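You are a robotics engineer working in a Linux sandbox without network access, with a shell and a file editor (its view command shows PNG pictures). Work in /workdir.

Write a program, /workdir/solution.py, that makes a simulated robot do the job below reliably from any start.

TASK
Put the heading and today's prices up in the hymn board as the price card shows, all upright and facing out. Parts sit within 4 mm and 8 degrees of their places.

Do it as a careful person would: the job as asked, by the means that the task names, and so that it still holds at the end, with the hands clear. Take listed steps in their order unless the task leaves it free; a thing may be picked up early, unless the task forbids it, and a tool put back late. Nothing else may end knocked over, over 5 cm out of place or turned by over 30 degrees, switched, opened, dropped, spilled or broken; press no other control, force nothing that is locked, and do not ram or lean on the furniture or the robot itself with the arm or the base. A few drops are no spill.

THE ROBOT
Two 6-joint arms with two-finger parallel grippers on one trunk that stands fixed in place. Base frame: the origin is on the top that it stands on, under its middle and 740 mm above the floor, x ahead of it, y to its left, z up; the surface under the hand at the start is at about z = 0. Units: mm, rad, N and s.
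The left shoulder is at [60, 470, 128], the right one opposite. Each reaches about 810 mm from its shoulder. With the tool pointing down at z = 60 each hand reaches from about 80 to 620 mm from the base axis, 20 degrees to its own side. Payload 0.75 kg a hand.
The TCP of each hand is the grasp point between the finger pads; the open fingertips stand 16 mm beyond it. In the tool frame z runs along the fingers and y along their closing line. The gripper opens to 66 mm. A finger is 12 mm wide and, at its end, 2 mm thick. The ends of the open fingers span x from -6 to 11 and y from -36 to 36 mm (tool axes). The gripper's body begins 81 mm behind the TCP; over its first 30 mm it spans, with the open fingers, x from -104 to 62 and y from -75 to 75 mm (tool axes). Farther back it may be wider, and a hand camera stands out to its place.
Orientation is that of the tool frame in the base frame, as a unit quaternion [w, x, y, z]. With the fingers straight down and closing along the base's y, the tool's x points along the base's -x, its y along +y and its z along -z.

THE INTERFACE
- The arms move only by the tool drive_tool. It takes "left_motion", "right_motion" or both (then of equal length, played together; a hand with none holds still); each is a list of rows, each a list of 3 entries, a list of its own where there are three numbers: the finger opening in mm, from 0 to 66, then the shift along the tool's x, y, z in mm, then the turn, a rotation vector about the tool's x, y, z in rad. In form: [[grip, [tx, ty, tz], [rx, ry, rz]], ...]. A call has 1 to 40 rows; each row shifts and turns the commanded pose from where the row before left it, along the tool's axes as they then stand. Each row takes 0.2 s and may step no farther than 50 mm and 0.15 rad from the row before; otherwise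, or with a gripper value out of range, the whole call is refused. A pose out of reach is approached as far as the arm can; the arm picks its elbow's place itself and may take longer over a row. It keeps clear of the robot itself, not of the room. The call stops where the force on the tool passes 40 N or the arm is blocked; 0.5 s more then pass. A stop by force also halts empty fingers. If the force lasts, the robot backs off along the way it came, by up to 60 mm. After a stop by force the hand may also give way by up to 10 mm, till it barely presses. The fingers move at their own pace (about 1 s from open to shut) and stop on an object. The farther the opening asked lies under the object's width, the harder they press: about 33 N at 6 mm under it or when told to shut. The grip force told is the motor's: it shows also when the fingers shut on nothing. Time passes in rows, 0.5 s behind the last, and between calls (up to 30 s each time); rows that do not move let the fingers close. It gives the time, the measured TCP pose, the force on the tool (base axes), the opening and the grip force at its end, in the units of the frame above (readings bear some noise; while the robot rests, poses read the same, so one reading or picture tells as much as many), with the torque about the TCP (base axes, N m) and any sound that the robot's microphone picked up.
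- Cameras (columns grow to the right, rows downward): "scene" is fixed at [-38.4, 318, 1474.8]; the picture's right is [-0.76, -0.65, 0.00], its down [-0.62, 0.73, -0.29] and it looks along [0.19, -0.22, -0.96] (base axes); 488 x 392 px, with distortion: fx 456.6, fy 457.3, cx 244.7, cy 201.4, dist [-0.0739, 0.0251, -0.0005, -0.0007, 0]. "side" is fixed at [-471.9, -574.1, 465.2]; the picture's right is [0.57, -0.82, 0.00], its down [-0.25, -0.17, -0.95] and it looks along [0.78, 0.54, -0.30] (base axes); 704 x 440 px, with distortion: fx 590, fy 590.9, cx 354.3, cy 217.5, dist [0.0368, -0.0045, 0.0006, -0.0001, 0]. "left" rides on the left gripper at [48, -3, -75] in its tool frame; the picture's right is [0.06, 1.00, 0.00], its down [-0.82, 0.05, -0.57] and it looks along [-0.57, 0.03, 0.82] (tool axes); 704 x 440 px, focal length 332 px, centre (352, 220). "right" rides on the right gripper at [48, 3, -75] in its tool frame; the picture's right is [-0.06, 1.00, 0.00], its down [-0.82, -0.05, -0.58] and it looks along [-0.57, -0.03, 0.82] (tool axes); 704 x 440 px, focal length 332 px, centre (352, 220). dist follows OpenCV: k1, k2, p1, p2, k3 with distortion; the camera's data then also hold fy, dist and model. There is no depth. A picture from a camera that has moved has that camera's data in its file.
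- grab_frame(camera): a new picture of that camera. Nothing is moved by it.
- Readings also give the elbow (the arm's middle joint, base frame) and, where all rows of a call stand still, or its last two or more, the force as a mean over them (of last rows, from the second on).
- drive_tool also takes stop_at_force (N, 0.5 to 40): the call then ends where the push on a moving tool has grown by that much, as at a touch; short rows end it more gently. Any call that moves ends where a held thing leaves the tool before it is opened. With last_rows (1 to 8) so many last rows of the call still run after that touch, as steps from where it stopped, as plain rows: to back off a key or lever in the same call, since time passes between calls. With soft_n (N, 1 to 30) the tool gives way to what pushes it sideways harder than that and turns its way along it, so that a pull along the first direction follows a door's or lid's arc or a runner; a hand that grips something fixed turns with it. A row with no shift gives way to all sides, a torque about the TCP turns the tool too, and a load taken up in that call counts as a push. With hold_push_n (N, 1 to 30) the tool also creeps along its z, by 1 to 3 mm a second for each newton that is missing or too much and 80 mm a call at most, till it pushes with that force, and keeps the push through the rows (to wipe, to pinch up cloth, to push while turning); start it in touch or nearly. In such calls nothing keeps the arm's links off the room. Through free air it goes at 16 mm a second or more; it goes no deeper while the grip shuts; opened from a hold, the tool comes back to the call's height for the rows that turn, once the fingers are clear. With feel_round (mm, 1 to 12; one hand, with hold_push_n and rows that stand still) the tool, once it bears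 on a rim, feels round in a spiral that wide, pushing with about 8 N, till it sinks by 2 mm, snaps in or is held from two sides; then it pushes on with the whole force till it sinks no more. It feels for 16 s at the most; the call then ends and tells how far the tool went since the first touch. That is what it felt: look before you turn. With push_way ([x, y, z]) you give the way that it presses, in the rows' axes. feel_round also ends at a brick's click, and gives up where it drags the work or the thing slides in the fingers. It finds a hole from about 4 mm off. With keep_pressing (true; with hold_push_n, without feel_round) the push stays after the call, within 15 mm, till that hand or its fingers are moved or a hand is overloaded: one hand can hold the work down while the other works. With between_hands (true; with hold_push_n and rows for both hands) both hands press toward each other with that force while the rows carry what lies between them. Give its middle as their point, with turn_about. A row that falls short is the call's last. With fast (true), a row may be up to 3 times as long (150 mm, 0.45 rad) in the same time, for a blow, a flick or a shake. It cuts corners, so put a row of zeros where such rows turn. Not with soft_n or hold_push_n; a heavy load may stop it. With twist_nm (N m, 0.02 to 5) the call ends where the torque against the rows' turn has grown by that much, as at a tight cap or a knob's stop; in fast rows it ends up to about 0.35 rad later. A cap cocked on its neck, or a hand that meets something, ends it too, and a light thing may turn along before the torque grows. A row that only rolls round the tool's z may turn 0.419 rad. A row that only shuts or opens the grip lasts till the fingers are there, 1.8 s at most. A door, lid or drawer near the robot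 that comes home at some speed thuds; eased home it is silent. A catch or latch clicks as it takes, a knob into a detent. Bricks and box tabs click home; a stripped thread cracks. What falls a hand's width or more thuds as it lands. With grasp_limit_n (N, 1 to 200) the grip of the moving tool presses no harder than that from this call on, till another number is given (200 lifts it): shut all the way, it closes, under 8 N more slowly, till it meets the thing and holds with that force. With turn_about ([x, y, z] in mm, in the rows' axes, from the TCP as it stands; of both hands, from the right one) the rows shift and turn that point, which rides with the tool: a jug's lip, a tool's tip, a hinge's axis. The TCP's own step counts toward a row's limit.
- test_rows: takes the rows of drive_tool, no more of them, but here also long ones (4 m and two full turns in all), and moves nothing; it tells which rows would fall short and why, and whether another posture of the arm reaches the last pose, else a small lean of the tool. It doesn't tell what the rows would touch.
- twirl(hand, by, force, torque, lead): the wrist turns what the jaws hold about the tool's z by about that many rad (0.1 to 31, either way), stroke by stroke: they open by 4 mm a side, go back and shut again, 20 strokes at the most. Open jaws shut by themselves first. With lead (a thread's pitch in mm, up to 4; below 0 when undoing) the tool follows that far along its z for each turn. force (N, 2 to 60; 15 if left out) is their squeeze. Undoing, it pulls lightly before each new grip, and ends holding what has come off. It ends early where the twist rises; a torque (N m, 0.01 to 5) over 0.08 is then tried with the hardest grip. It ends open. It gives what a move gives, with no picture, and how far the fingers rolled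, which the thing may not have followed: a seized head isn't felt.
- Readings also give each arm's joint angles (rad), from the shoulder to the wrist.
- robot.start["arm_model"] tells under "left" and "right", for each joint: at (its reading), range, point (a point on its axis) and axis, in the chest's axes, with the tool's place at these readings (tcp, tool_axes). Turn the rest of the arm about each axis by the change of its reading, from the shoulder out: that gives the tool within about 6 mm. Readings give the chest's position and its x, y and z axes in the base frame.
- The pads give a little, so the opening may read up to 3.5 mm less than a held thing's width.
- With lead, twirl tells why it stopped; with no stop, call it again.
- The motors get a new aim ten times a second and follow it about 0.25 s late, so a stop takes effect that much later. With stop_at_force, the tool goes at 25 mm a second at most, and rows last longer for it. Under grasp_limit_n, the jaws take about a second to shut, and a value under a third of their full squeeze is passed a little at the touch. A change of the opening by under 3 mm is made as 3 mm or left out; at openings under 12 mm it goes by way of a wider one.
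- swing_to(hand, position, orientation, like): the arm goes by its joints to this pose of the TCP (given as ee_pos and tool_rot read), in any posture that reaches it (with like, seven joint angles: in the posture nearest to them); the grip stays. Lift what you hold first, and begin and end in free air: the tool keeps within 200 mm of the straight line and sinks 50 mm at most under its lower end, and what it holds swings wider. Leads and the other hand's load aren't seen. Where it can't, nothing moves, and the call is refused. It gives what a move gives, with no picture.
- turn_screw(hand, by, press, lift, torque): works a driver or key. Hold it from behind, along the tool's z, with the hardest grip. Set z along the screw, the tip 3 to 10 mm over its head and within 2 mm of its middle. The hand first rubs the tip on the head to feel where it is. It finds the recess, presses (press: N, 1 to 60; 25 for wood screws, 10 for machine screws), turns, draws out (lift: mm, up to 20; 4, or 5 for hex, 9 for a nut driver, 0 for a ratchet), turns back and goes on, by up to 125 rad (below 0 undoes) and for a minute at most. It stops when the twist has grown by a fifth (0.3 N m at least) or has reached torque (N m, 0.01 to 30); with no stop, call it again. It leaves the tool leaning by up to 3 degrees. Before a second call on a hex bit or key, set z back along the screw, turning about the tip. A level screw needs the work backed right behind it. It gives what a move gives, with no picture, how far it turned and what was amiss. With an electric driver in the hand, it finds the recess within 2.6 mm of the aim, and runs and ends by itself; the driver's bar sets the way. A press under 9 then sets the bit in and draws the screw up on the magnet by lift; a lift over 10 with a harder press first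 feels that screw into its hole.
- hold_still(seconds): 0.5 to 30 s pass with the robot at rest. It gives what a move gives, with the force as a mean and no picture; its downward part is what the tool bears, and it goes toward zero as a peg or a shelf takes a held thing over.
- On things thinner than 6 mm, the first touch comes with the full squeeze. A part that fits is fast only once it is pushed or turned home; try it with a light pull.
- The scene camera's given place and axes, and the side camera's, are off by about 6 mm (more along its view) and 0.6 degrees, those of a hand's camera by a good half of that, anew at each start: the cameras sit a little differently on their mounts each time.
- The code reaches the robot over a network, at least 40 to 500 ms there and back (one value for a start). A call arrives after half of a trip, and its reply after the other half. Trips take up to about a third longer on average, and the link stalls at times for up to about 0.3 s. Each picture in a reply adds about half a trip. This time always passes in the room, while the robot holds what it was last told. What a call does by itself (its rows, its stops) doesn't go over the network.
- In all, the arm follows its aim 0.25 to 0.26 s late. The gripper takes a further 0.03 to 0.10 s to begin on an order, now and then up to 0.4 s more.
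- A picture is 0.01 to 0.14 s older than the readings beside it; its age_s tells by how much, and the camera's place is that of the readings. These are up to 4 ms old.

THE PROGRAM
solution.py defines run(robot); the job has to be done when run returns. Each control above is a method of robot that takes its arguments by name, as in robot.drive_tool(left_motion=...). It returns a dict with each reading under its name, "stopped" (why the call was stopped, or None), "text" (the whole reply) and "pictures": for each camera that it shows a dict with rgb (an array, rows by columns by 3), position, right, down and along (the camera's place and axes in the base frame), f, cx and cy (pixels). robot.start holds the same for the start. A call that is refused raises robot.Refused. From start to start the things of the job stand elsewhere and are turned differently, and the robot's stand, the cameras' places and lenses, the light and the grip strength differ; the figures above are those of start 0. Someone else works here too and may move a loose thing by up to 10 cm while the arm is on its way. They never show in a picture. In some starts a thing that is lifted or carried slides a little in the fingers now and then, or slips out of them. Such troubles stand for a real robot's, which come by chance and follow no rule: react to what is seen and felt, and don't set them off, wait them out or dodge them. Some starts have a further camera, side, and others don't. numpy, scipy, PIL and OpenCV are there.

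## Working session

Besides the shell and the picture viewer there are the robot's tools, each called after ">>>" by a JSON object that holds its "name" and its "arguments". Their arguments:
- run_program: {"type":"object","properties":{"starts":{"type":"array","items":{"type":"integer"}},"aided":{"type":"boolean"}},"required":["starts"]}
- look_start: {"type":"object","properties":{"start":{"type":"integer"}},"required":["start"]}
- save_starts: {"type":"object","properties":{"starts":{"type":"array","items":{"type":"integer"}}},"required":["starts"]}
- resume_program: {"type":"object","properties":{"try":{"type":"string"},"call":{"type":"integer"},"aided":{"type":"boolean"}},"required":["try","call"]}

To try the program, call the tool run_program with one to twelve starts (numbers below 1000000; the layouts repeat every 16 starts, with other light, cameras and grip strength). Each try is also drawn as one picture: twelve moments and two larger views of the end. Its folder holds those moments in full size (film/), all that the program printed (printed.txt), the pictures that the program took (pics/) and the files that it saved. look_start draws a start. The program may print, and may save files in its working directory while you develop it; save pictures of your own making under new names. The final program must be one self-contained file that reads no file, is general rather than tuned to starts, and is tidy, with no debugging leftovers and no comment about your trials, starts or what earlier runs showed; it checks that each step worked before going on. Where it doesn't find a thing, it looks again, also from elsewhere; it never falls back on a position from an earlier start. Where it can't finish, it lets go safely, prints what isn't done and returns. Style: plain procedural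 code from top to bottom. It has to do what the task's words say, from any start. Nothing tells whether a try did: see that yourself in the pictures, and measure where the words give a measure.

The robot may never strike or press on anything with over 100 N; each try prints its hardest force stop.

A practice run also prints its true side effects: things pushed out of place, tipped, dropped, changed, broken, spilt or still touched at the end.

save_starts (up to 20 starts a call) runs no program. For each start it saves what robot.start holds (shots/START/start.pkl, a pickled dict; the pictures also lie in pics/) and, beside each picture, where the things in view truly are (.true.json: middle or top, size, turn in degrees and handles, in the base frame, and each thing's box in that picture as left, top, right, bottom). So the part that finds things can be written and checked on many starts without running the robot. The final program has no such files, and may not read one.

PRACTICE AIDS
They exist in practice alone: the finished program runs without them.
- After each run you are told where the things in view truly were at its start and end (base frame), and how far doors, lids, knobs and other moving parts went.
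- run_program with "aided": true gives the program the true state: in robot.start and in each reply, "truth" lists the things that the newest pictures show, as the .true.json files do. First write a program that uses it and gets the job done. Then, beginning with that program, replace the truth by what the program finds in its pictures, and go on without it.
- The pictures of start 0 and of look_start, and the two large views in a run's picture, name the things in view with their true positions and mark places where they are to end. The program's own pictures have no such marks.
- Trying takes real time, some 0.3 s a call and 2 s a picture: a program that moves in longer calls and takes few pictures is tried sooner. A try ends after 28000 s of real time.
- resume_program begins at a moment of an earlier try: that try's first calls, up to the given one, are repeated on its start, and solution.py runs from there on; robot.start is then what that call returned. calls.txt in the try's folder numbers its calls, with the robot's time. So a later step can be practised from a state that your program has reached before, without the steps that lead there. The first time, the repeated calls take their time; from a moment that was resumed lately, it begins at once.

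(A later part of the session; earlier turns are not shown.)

```bash
cd /workdir && cat src/5_survey.py src/6_task.py
```

```text
# ---------------------------------------------------------------- looking round

def hand_turn(azimuth, tilt):
    """A hand pointing down, its camera on the front side of a thing or turned from there, leaning back by tilt."""
    down = pose_from([0, 0, 0], np.c_[[0, -1, 0], [-1, 0, 0], [0, 0, -1]])
    return pose(turn=[0, 0, np.radians(azimuth)]) @ down @ pose(turn=[0, -np.radians(tilt), 0])


def view_pose(arm, frame, azimuth, elevation, distance):
    """The tool's pose at which its camera sees a frame's origin above the fingertips."""
    aim = arm.lens[:3, 3] + distance * np.array([-np.sin(np.radians(17)), 0, np.cos(np.radians(17))])
    return frame @ hand_turn(azimuth, 73 - elevation) @ pose(-aim)


PARKING = [((15, 235, 290), 80), ((20, 700, 330), -80), ((15, 235, 290), 80)]


def park(job, arm, place=PARKING[0][0], azimuth=PARKING[0][1]):
    target = pose(np.multiply(place, [1, arm.side, 1])) @ hand_turn(90 + arm.side * azimuth, 12)
    if not travel(job, arm, target, 25):
        raise Trouble(f"the {arm.hand} arm has no clear way back")


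def find_things(job):
    """Clear the scene camera's view and find all things in it."""
    for arm in job.arms:
        swing(job, arm, joints_for(arm, pose([0, 0, 35]) @ arm.read, arm.joints)[0])
    look_round(job)
    for place, azimuth in PARKING:
        for arm in job.arms:
            park(job, arm, place, azimuth)
        for thing in job.things:
            thing.scene_place = None
        look_round(job)
        missing = [thing.name for thing in job.things if thing.scene_place is None]
        if not missing:
            return
    raise Trouble("the scene camera doesn't show the " + " or the ".join(missing))


def look_from(job, arm, frame, views, margin=25):
    """A shot from the first of these views of a frame that the arm can go to."""
    room, points = obstacles(job, arm), carried_points(arm)
    for view in views:
        target = view_pose(arm, frame, *view)
        if clearance(room, points, target) > margin and travel(job, arm, target, margin):
            return take_shot(job, arm)
    raise NoView(f"the {arm.hand} arm has no way to a good view")


def learn_arm(job, arm):
    """Calibrate an arm and its camera on the board."""
    frame = thing_pose(job.board, arm.state) @ pose([-arm.side * 70, -20, 90])
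    shots = []
    for azimuth, elevations in ((90, (58, 50, 42)), (55, (55, 48, 40)), (75, (42, 35)), (105, (50, 42)), (35, (55, 45))):
        with suppress(NoView):
            shots.append(look_from(job, arm, frame, grid([-arm.side * azimuth], elevations, [300, 270, 240, 330])))
        if len(shots) >= 3 and calibrate_camera(arm, shots):
            break
    else:
        raise Trouble(f"the {arm.hand} camera doesn't show the fingers")
    if job.board.name in look_round(job):
        raise Trouble("the board has been moved")
    if sum(track(job.board, arm, shot, 60) for shot in shots) < 2:
        raise Trouble(f"the {arm.hand} camera doesn't show the board")


FACE_VIEWS = sorted(grid([0, -20, 20, -40, 40, -55, 55], [52, 60, 68, 75], [210, 260]).tolist(),
                    key=lambda view: view[2] / np.cos(np.radians(view[0])) / np.cos(np.radians(view[1])))
CARD_VIEWS = grid([0, 20, -20, 40, -40], [50, 60, 40, 68], [280, 320, 240])


def locate(job, arm, thing, shot):
    """Follow a thing in a shot, with a search round its place where that is needed."""
    if thing.name not in arm.seen:
        found = thing.name not in look_round(job) and track(thing, arm, shot, 60)
    else:
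        found = track(thing, arm, shot) or (thing.name not in look_round(job) and track(thing, arm, shot, 20))
    if not found:
        raise Trouble(f"the {thing.name} isn't where it was")


def sight(job, arm, thing):
    """Look at a thing from afar, unless the arm's camera has seen it where it stands."""
    if thing.name not in arm.seen:
        frame = thing_pose(thing, arm.state) @ pose([0, 0, 90 if thing is job.board else 40])
        views = grid(-arm.side * np.array([60, 30, 90, 0]), [55, 65, 45], [290, 250, 210])
        locate(job, arm, thing, look_from(job, arm, frame, views))


def read_rack(job, arm, rack):
    """Look at the faces of the plates in a rack, row by row from the back."""
    plates = [slot for slot in rack.slots if slot.kind != "heading"]
    for slot in sorted(plates, key=lambda slot: (-slot.frame[1, 3], abs(slot.frame[0, 3]))):
        for attempt in range(4):
            if slot.writing is not None:
                break
            frame = thing_pose(rack, arm.state) @ slot.frame @ pose([0, 0, 38])
            shot = look_from(job, arm, frame, FACE_VIEWS[attempt * 4:])
            locate(job, arm, rack, shot)
            for other in plates:
                if other.writing is None and other.frame[1, 3] == slot.frame[1, 3]:
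                    other.writing = face_writing(rack, other, arm, shot)


def read_card(job, arm):
    """Note with each of the board's price slots what the card shows for it."""
    for row, (low, high) in enumerate(CARD_ROWS):
        slots = job.board.slots[3 * row:3 * row + 3]
        for attempt in range(4):
            frame = thing_pose(job.card, arm.state) @ pose(on_card(-15, (low + high) / 2 + 20))
            shot = look_from(job, arm, frame, CARD_VIEWS[attempt * 4:])
            locate(job, arm, job.card, shot)
            for column, slot in enumerate(slots):
                slot.writing = cell_writing(job.card, row, column, arm, shot)
            if all(slot.writing is not None for slot in slots):
                break
        else:
            raise Trouble("the price card can't be read")


def match_plates(job, rack, kind):
    """Pairs of a plate in the rack and its slot in the board, from the lowest row up."""
    sources = [slot for slot in rack.slots if slot.kind == kind and slot.writing is not None]
    slots = [slot for slot in job.board.slots if slot.kind == kind]
    width, limit = (96, 0.85) if kind == "slat" else (18, 0.4)
    cost = np.array([[unlikeness(slot.writing, source.writing, width) for source in sources] for slot in slots])
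    return [(sources[j], slots[i]) for i, j in zip(*linear_sum_assignment(cost)) if cost[i, j] < limit]


# ---------------------------------------------------------------- taking and placing plates

def slot_pose(arm, thing, slot, up=0.0):
    return thing_pose(thing, arm.state) @ slot.frame @ pose([0, 0, up])


def over_slot(arm, thing, slot, up, along=0.0, back=0.0, tipped=False):
    """A plate's pose with its lower corner on the camera's side so far from the end of a slot's mouth."""
    corner = np.array([-arm.side * PLATE_SIZE[slot.kind][0] / 2, 0, 0])
    tip = -arm.side * tipped * np.radians(TIP[slot.kind])
    return slot_pose(arm, thing, slot, SLOT_DEPTH) @ pose(corner + [-arm.side * along, back, up], [0, tip, 0]) @ pose(-corner)


def grasp_of(arm, kind, tilt):
    """The tool's pose on a plate that it holds by the top edge."""
    return pose([0, 0, PLATE_SIZE[kind][1] - (18 if kind == "heading" else 12)]) @ hand_turn(-arm.side * 90, tilt)


def choose_grasp(job, arm, rack, source, slot):
    """The grasp whose lean leaves room and keeps the elbow bent, both at the rack and at the board."""
    room, points = obstacles(job, arm, source), hand_points(AJAR)
    plates = [slot_pose(arm, rack, source, up) for up in (-2, 35, 70)]
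    plates += [slot_pose(arm, job.board, slot, up) for up in (-2, 40)]
    plates += [over_slot(arm, job.board, slot, up, tipped=True) for up in (-8, 18)]
    best, most = None, -np.inf
    for tilt in range(-15, 50, 5):
        grasp = grasp_of(arm, source.kind, tilt)
        postures = [joints_for(arm, plate @ grasp) for plate in plates]
        space = min(clearance(room, points, plate @ grasp) for plate in plates)
        stretch = max(0, 1.0 - min(joints[2] for joints, _ in postures))
        worth = min(space, 9) + min(space, 14) / 4 - 15 * stretch - abs(tilt - 3) / 15
        if space > 2 and all(reached for _, reached in postures) and worth > most:
            best, most = grasp, worth
    if best is None:
        raise Trouble("it is out of reach")
    return best


def settle(job, arm, target, points, tolerance):
    """Close in on a pose till these points of the tool are near enough to their places."""
    for _ in range(6):
        glide(job, arm, [target])
        miss = (apply(tool_pose(arm), points) - apply(target, points)) * [1, 1, 0.4]
        if np.linalg.norm(miss, axis=1).max() < tolerance:
            break


def pick(job, arm, rack, source, slot):
    """Take a plate out of the rack, held so that it can go into a slot of the board."""
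    look_round(job)
    sight(job, arm, job.board)
    sight(job, arm, rack)
    grasp = choose_grasp(job, arm, rack, source, slot)
    if not travel(job, arm, slot_pose(arm, rack, source, 62) @ grasp):
        raise Trouble("there is no way to it")
    locate(job, arm, rack, take_shot(job, arm))
    set_grip(job, arm, AJAR)
    glide(job, arm, [slot_pose(arm, rack, source, 35) @ grasp])
    settle(job, arm, slot_pose(arm, rack, source) @ grasp, np.zeros((1, 3)), 1.0)
    track(rack, arm, take_shot(job, arm))
    set_grip(job, arm, 0)
    if not 1.5 < arm.opening < 9:
        set_grip(job, arm, AJAR)
        glide(job, arm, [pose([0, 0, 45]) @ tool_pose(arm)])
        raise Trouble("the fingers didn't get it")
    shift = difference(grasp, inv(slot_pose(arm, rack, source)) @ tool_pose(arm))
    arm.held, arm.in_hand = source.kind, inv(grasp @ pose(shift[:3] * [1, 0, 1], shift[3:] * [0, 1, 0]))
    source.filled = False
    glide(job, arm, [pose([0, 0, up]) @ tool_pose(arm) for up in (18, 40)], 5, False)


def lower_corners(arm):
    half = PLATE_SIZE[arm.held][0] / 2
    return apply(arm.in_hand, [[-arm.side * half, 0, 0], [arm.side * half, 0, 0]])


def insert(job, arm, thing, slot, back):
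    """Dip a corner of the held plate into a slot, draw it to the slot's end, right it and press it home."""
    def over(*where):
        return over_slot(arm, thing, slot, *where) @ inv(arm.in_hand)

    room, points = obstacles(job, arm), carried_points(arm)
    views = [over(up, along, -22) for up, along in ((58, 50), (45, 35), (58, 0), (30, 20), (25, 0))]
    if not any(clearance(room, points, view) > 12 and travel(job, arm, view) for view in views):
        raise Trouble("there is no way to its slot")
    shot = take_shot(job, arm)
    fit_held(arm, shot)
    locate(job, arm, thing, shot)
    if not travel(job, arm, over(16, -5, back, True), 8):
        raise Trouble("there is no way to its slot")
    locate(job, arm, thing, take_shot(job, arm))
    glide(job, arm, [over(9, -5, back, True)])
    settle(job, arm, over(4, -5, back, True), lower_corners(arm), 0.8)
    glide(job, arm, [over(-7, -5, back, True)], 2, False)
    note('corner', job, arm, slot)
    glide(job, arm, [over(-7, 2, back, True)], 2, False)
    note('end', job, arm, slot)
    glide(job, arm, [over(-8, 2, back)], 2, False)
    note('upright', job, arm, slot)
    glide(job, arm, [over(-SLOT_DEPTH - 3, 0, back)], 2, False)
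    note('down', job, arm, slot)
    height = apply(inv(slot_pose(arm, thing, slot)) @ tool_pose(arm), lower_corners(arm))[:, 2].max()
    glide(job, arm, [over(-SLOT_DEPTH if height < 6 else 20)], 3, False)
    return height < 6


def note(*a):
    pass


def let_go(job, arm):
    arm.held = None
    set_grip(job, arm, AJAR)
    glide(job, arm, [pose([0, 0, 38]) @ tool_pose(arm)])
    set_grip(job, arm, WIDE)


def place(job, arm, thing, slot):
    """Stand the held plate in a slot."""
    look_round(job)
    sight(job, arm, thing)
    if not any(insert(job, arm, thing, slot, back) for back in (0, 0, 1.2, -1.2)):
        raise Trouble("it doesn't go into its slot")
    slot.filled = True
    let_go(job, arm)
    track(thing, arm, take_shot(job, arm))


def regroup(job, arm):
    """Draw back and look at everything afresh."""
    look_round(job)
    park(job, arm)
    if not arm.held:
        set_grip(job, arm, WIDE)
    look_round(job)
    arm.seen.clear()
    arm.covariance += np.diag(np.r_[np.multiply(JOINT_ERRORS, 0.3), np.zeros(3), np.tile([12, 12, 0.04], 4)] ** 2)


def persist(step, job, arm, *arguments):
    """Do a step, with a fresh look after each failure."""
    for tries_left in (3, 2, 1, 0):
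        try:
            return step(job, arm, *arguments)
        except Trouble as trouble:
            if not tries_left or isinstance(trouble, Dropped):
                raise
            print(f"{step.__name__}: {trouble}; looking again")
            regroup(job, arm)


def run(robot):
    job = new_job(robot)
    left, right = job.arms
    find_things(job)
    persist(learn_arm, job, right)
    persist(read_card, job, right)
    for arm, rack, kind in ((right, job.tiles, "tile"), (left, job.slats, "slat")):
        if arm is left:
            persist(learn_arm, job, arm)
        persist(read_rack, job, arm, rack)
        pairs = match_plates(job, rack, kind)
        if arm is left:
            pairs.append((rack.slots[-1], job.board.slots[-1]))
        for source, slot in pairs:
            try:
                persist(pick, job, arm, rack, source, slot)
                persist(place, job, arm, job.board, slot)
            except Dropped as trouble:
                print(trouble)
                regroup(job, arm)
        park(job, arm)
```

```bash
cd /workdir && cat src/4_reading.py dev.py lib.py mk.sh ed.py; ls runs; ls runs/011_start5 runs/011_start5/pics | head -60
```

```text
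# ---------------------------------------------------------------- reading the card and the plates

def writing(shot, camera, points, hidden_by=()):
    """The light writing on a dark face, given as a grid of points, cropped to its bounds; None where it doesn't show."""
    pixels = project(shot.picture, camera, points)
    eye = camera[:3, 3]
    covered = first_hit(hidden_by, eye, points.reshape(-1, 3) - eye).reshape(points.shape[:2]) < 1
    if (sample(shot.free, pixels) < 0.9).mean() + covered.mean() > 0.04:
        return None
    grey = np.where(covered, 0, sample(blur(shot.picture["rgb"].mean(2), 0.6), pixels))
    dark, light = np.percentile(grey, [35, 98])
    ink = np.clip((grey - dark) / max(light - dark, 12) * 1.6 - 0.3, 0, 1)
    _, labels, stats, _ = cv2.connectedComponentsWithStats(np.uint8(ink > 0.4))
    strokes = np.isin(labels, 1 + np.flatnonzero(stats[1:, cv2.CC_STAT_HEIGHT] > 0.15 * len(ink)))
    if strokes.mean() < 0.02:
        return None
    left, top, width, height = cv2.boundingRect(np.uint8(strokes))
    return ink[top:top + height, left:left + width]


def face_writing(rack, slot, arm, shot):
    half = PLATE_SIZE[slot.kind][0] / 2 - (1.5 if slot.kind == "slat" else 4)
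    top = 58 if slot.kind == "slat" else 62
    points = np.stack(np.broadcast_arrays(np.arange(-half, half, 0.5), -THICKNESS / 2, np.arange(top, 16, -0.5)[:, None]), -1)
    return writing(shot, camera_in(rack, arm, shot, arm.state), apply(slot.frame, points), plates_in(rack, slot))


def cell_writing(card, row, column, arm, shot):
    (left, right), (low, high) = CARD_COLUMNS[column], CARD_ROWS[row]
    points = on_card(np.arange(left + 4, right - 4, 0.5), np.arange(high - 3, low + 3, -0.5)[:, None])
    return writing(shot, camera_in(card, arm, shot, arm.state), points)


def unlikeness(one, other, width):
    """How much two writings differ, with their columns free to stretch a little."""
    columns = []
    for ink in (one, other):
        image = blur(cv2.resize(np.float32(ink), (width, 20), interpolation=cv2.INTER_AREA), 1.0)
        columns.append((image - image.mean()).T / image.std())
    cost = ((columns[0][:, None] - columns[1][None]) ** 2).mean(2)
    total = np.full((width + 1, width + 1), np.inf)
    total[0, 0] = 0
    for i in range(width):
        for j in range(max(0, i - width // 12), min(width, i + width // 12 + 1)):
            total[i + 1, j + 1] = cost[i, j] + min(total[i, j], total[i, j + 1] + 0.2, total[i + 1, j] + 0.2)
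    return total[-1, -1] / width


# ================= development hooks
import pickle as _pickle, time as _time, traceback as _tb
np.set_printoptions(linewidth=200, suppress=True, precision=1)
_LOG = []
_FITS = []
_OUT = open('dev.txt', 'w')
def _p(*a):
    print(*a, file=_OUT, flush=True)
def _snap(job):
    import copy
    return copy.deepcopy({k: v for k, v in vars(job).items() if k != 'robot'})
def _wrap(name, after, before=None):
    inner = globals()[name]
    def outer(*a, **k):
        memo = before(*a, **k) if before else None
        r = inner(*a, **k)
        after(r, memo, *a, **k)
        return r
    globals()[name] = outer
_wrap('fit_edges', lambda r, m, *a, **k: _FITS.append(r))
def _tb4(thing, arm, shot, span=0):
    _FITS.clear()
    return camera_in(thing, arm, shot, arm.state) @ inv(eye_pose(arm, arm.state)), _snap(_JOB[0])
def _taf(r, m, thing, arm, shot, span=0):
    f = max(_FITS, key=lambda e: e.count * e.share ** 3)
    after = camera_in(thing, arm, shot, arm.state) @ inv(eye_pose(arm, arm.state))
    job = _JOB[0]
    ok, enc = cv2.imencode('.png', shot.picture['rgb'])
    _p('  track#%d' % len(_LOG), arm.hand, thing.name, span, r, 'share %.2f n %d sur %.1f' % (f.share, f.count, getattr(f, 'surprise', -1)), 'at', after[:3, 3], 'jump', after[:3, 3] - m[0][:3, 3], np.degrees(turn_of(after[:3, :3] @ m[0][:3, :3].T)))
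    if arm.held: _p('   ', _truth_rel(job, arm))
    _LOG.append(dict(before=m[1], state=arm.state.copy(), thing=[t.name for t in job.things].index(thing.name), arm=int(arm.side < 0), png=enc, picture={k: v for k, v in shot.picture.items() if k != 'rgb'}, joints=shot.joints, opening=getattr(shot, 'opening', arm.opening), ok=r, truth=_TRUTH.get('now')))
_wrap('track', _taf, _tb4)
_wrap('calibrate_camera', lambda r, m, arm, shots: _p('calib', arm.hand, r, arm.eye[:3, 3] - arm.lens[:3, 3], len(shots), '%.2f' % _FITS[-1].share, arm.lens[:3, 3]))
_SC = []
_wrap('scan', lambda r, m, *a: _SC.append(r[0]))
_wrap('find_in_scene', lambda r, m, thing, p, f: (r is not None or _SC[-1] > _SC[-2] + .03) and _p('scene', thing.name, None if r is None else r * [1, 1, 57.3], '%.2f %.2f' % tuple(_SC[-2:]), 'call', _CALLS[0]))
_SEEN = {}
def _watch(T):
    for t in T:
        if t['name'] in ('hymn board', 'number rack', 'slat rack', 'price card'):
            o = _SEEN.get(t['name'], t)
            if np.linalg.norm(np.subtract(o['centre'], t['centre'])) > 8: _p('MOVED', t['name'], o['centre'], o['yaw'], t['centre'], t['yaw'], 'call', _CALLS[0])
            _SEEN[t['name']] = t
_print = print
def print(*a, **k):
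    _print(*a, **k)
    if 'file' not in k: _print('PRINT', *a, file=_OUT, flush=True)
def _daf(r, m, job, arm, path, free=True):
    _p('    drive', arm.hand, len(path), 'miss mm', forward(arm, arm.joints)[:3, 3] - forward(arm, path[-1])[:3, 3], 'mrad', 1000 * (arm.joints - path[-1]), 'way', arm.way.astype(int), 'F', arm.force, 'op', arm.opening, 'call', _CALLS[0])
_wrap('drive', _daf)
_wrap('route', lambda r, m, job, arm, *a, **k: _p('    route', r is not None, '%.1fs' % (_time.process_time() - m)) if r is None or _time.process_time() - m > 1.5 else 0, lambda *a, **k: _time.process_time())
_wrap('choose_grasp', lambda r, m, job, arm, rack, source, slot: _p('== PLATE', source.kind, source.frame[:2, 3], '->', slot.frame[:3, 3], 'tilt %.0f' % np.degrees(np.arccos(-r[2, 2])), 'call', _CALLS[0]))
def _truth_rel(job, arm):
    T = _TRUTH.get('now') or []
    b = [t for t in T if t['name'] == 'hymn board']
    if b: _TRUTH['board'] = b[0]
    b = _TRUTH.get('board')
    if not b or not arm.held: return ''
    B = pose([*b['centre'][:2], 0], [0, 0, np.radians(b['yaw'])])
    est = inv(thing_pose(job.board, arm.state)) @ tool_pose(arm) @ arm.in_hand @ pose([0, 0, PLATE_SIZE[arm.held][1] / 2])
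    c = [(np.linalg.norm(apply(inv(B), t['centre']) - est[:3, 3]), k) for k, t in enumerate(T)]
    d, k = min(c)
    return 'HELD %s true-est %s yaw %.0f tilt %s' % (T[k]['name'], apply(inv(B), T[k]['centre']) - est[:3, 3], T[k]['yaw'] - b['yaw'] - np.degrees(turn_of(est[:3, :3])[2]), T[k].get('tilt')) if d < 25 else 'HELD not seen'
def note(what, job, arm, slot):
    c = apply(inv(slot_pose(arm, job.board, slot)) @ tool_pose(arm), lower_corners(arm)) - [[-arm.side * PLATE_SIZE[arm.held][0] / 2, 0, 12], [arm.side * PLATE_SIZE[arm.held][0] / 2, 0, 12]]
    _p('   NOTE', what, c[0], c[1], 'F', thing_pose(job.board, arm.state)[:3, :3].T @ arm.force)
def _fh4(arm, shot):
    _FITS.clear()
    return _snap(_JOB[0])
def _fhaf(r, m, arm, shot):
    f = _FITS[-1]; job = _JOB[0]
    ok, enc = cv2.imencode('.png', shot.picture['rgb'])
    _p('  held#%d' % len(_LOG), r, 'share %.2f n %d' % (f.share, f.count), f.change[:3], np.degrees(f.change[3:]), _truth_rel(job, arm))
    _LOG.append(dict(before=m, state=arm.state.copy(), in_hand=arm.in_hand.copy(), thing=-1, arm=int(arm.side < 0), png=enc, picture={k: v for k, v in shot.picture.items() if k != 'rgb'}, joints=shot.joints, ok=r, truth=_TRUTH.get('now')))
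_wrap('fit_held', _fhaf, _fh4)
_CALLS = [0]
_JOB = []
_wrap('new_job', lambda r, m, *a: _JOB.append(r))
_TRUTH = {}
class _Robot:
    def __init__(self, robot):
        self._r = robot; self.start = robot.start; self.Refused = robot.Refused
    def __getattr__(self, name):
        def call(**k):
            _CALLS[0] += 1
            r = getattr(self._r, name)(**k)
            extra = [l for l in r.get('text', '').split('\n') if not l.startswith(('left', 'right', 'time_s', 'chest', 'truth'))]
            if r.get('stopped') or (extra and name != 'grab_frame'): _p('    !!', name, _CALLS[0], r.get('stopped'), extra)
            t = r.get('truth')
            if t: _TRUTH['now'] = t['things'] if isinstance(t, dict) else t; _watch(_TRUTH['now'])
            return r
        return call
_run = run
def run(robot):
    try:
        _run(_Robot(robot))
    except Exception:
        _p(_tb.format_exc()); print(_tb.format_exc()[-200:])
    _p('cpu', _time.process_time())
    _pickle.dump(_LOG, open('log.pkl', 'wb'))
import glob as _g
exec(''.join(open(f).read() for f in sorted(_g.glob('/workdir/src/[0-9]*.py'))))
import pickle,json,time
from ml import mont
np.set_printoptions(linewidth=200,suppress=True,precision=2)
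def things(i):
    T={}
    for f in _g.glob(f'/workdir/shots/{i}/pics/*.true.json'):
        for t in json.load(open(f))['things']: T[t['name']]=t
    return T
def truth_places(T):
    f=lambda t:np.array([*t['centre'][:2],np.radians(t['yaw'])])
    o=[f(T['hymn board']),f(T['doughnut slat']),f(T['number zero tile'])]
    if 'price card' in T: c=f(T['price card']); c[:2]+=(rot([0,0,c[2]])@[0,-96.5,0])[:2]; o.append(c)
    return o
def overlay(job,thing,arm,shot,s=1):
    im=cv2.resize(shot.picture['rgb'][:,:,::-1],None,fx=s,fy=s,interpolation=cv2.INTER_CUBIC).copy()
    e=thing_edges(thing,arm,shot,camera_in(thing,arm,shot,arm.state)); off,f=edge_offsets(shot.red,e,2)
    for x,o,ok,sg in zip(e.pixels,off,f,e.signed): cv2.circle(im,tuple(int(v) for v in((x+.5)*s-.5)*16),14,((0,255,0) if sg else (255,255,0)) if ok and abs(o)<1.5 else (0,0,255),-1,cv2.LINE_AA,4)
    return im
def load(run):
    return pickle.load(open(f'/workdir/runs/{run}/log.pkl','rb'))
def restore(l):
    import copy
    job=SimpleNamespace(**copy.deepcopy(l['before'])); arm=job.arms[l['arm']]; th=job.things[l['thing']]
    p=dict(l['picture'],rgb=cv2.imdecode(l['png'],1))
    arm.joints=l['joints']; return job,th,arm,new_shot(arm,p)
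def show(run,ks,cols=2,out='/workdir/v/m.png',s=1):
    L=load(run); ims=[]
    for k in ks:
        job,th,arm,shot=restore(L[k]); arm.state=L[k]['state']; im=overlay(job,th,arm,shot); cv2.putText(im,str(k),(5,430),0,.7,(255,255,255),2); ims.append(im)
    mont(ims,cols,out,s)
def held_img(l,in_hand=None,x0=250,x1=450,s=1.4):
    job,th,arm,shot=restore(l)
    im=cv2.resize(np.uint8(255*(shot.picture['rgb'][:,:,::-1]/255)**.6),None,fx=s,fy=s)
    cam=inv(l['in_hand'] if in_hand is None else in_hand)@eye_pose(arm,arm.state)
    e=edge_points(shot.picture,cam,silhouette(PLATES[arm.held],cam[:3,3],1)); e=only(e,sample(shot.free,e.pixels)>.9); off,f=edge_offsets(shot.red,e,2)
    for x,o,ok in zip(e.pixels,off,f): cv2.circle(im,tuple(int(v) for v in((x+.5)*s-.5)*16),20,(0,255,0) if ok and abs(o)<1.5 else (0,0,255),-1,cv2.LINE_AA,4)
    return im[:,int(x0*s):int(x1*s)].copy()
cd /workdir; cat src/[0-9]*.py > solution.py; [ "$1" = final ] || cat dev.py >> solution.py; python -c "import solution"
def sub(p,pairs):
    s=open(p).read()
    for a,b in pairs:
        assert a in s,(p,a)
        s=s.replace(a,b)
    open(p,'w').write(s)
002_start1
003_start0
004_start0
004_start4
004_start8
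005_start0
005_start5
005_start7
006_start10
006_start5
006_start7
007_start0
008_start0
008_start1
008_start2
009_start0
009_start1
009_start2
009_start3
010_start0
010_start3
010_start4
010_start5
010_start6
010_start7
010_start8
010_start9
011_start3
011_start4
011_start5
011_start6
011_start7
011_start8
runs/011_start5:
calls.txt
dev.txt
film
film.png
log.pkl
pics
printed.txt
solution.py

runs/011_start5/pics:
000_left.json
000_left.png
000_right.json
000_right.png
000_scene.json
000_scene.png
000_side.json
000_side.png
003_scene.json
003_scene.png
008_scene.json
008_scene.png
011_right.json
011_right.png
013_right.json
013_right.png
016_right.json
016_right.png
017_scene.json
017_scene.png
020_right.json
020_right.png
021_scene.json
021_scene.png
023_right.json
023_right.png
026_right.json
026_right.png
028_right.json
028_right.png
030_scene.json
030_scene.png
032_right.json
032_right.png
035_right.json
035_right.png
036_scene.json
036_scene.png
039_right.json
039_right.png
045_right.json
045_right.png
050_scene.json
050_scene.png
053_right.json
053_right.png
055_right.json
055_right.png
070_right.json
```

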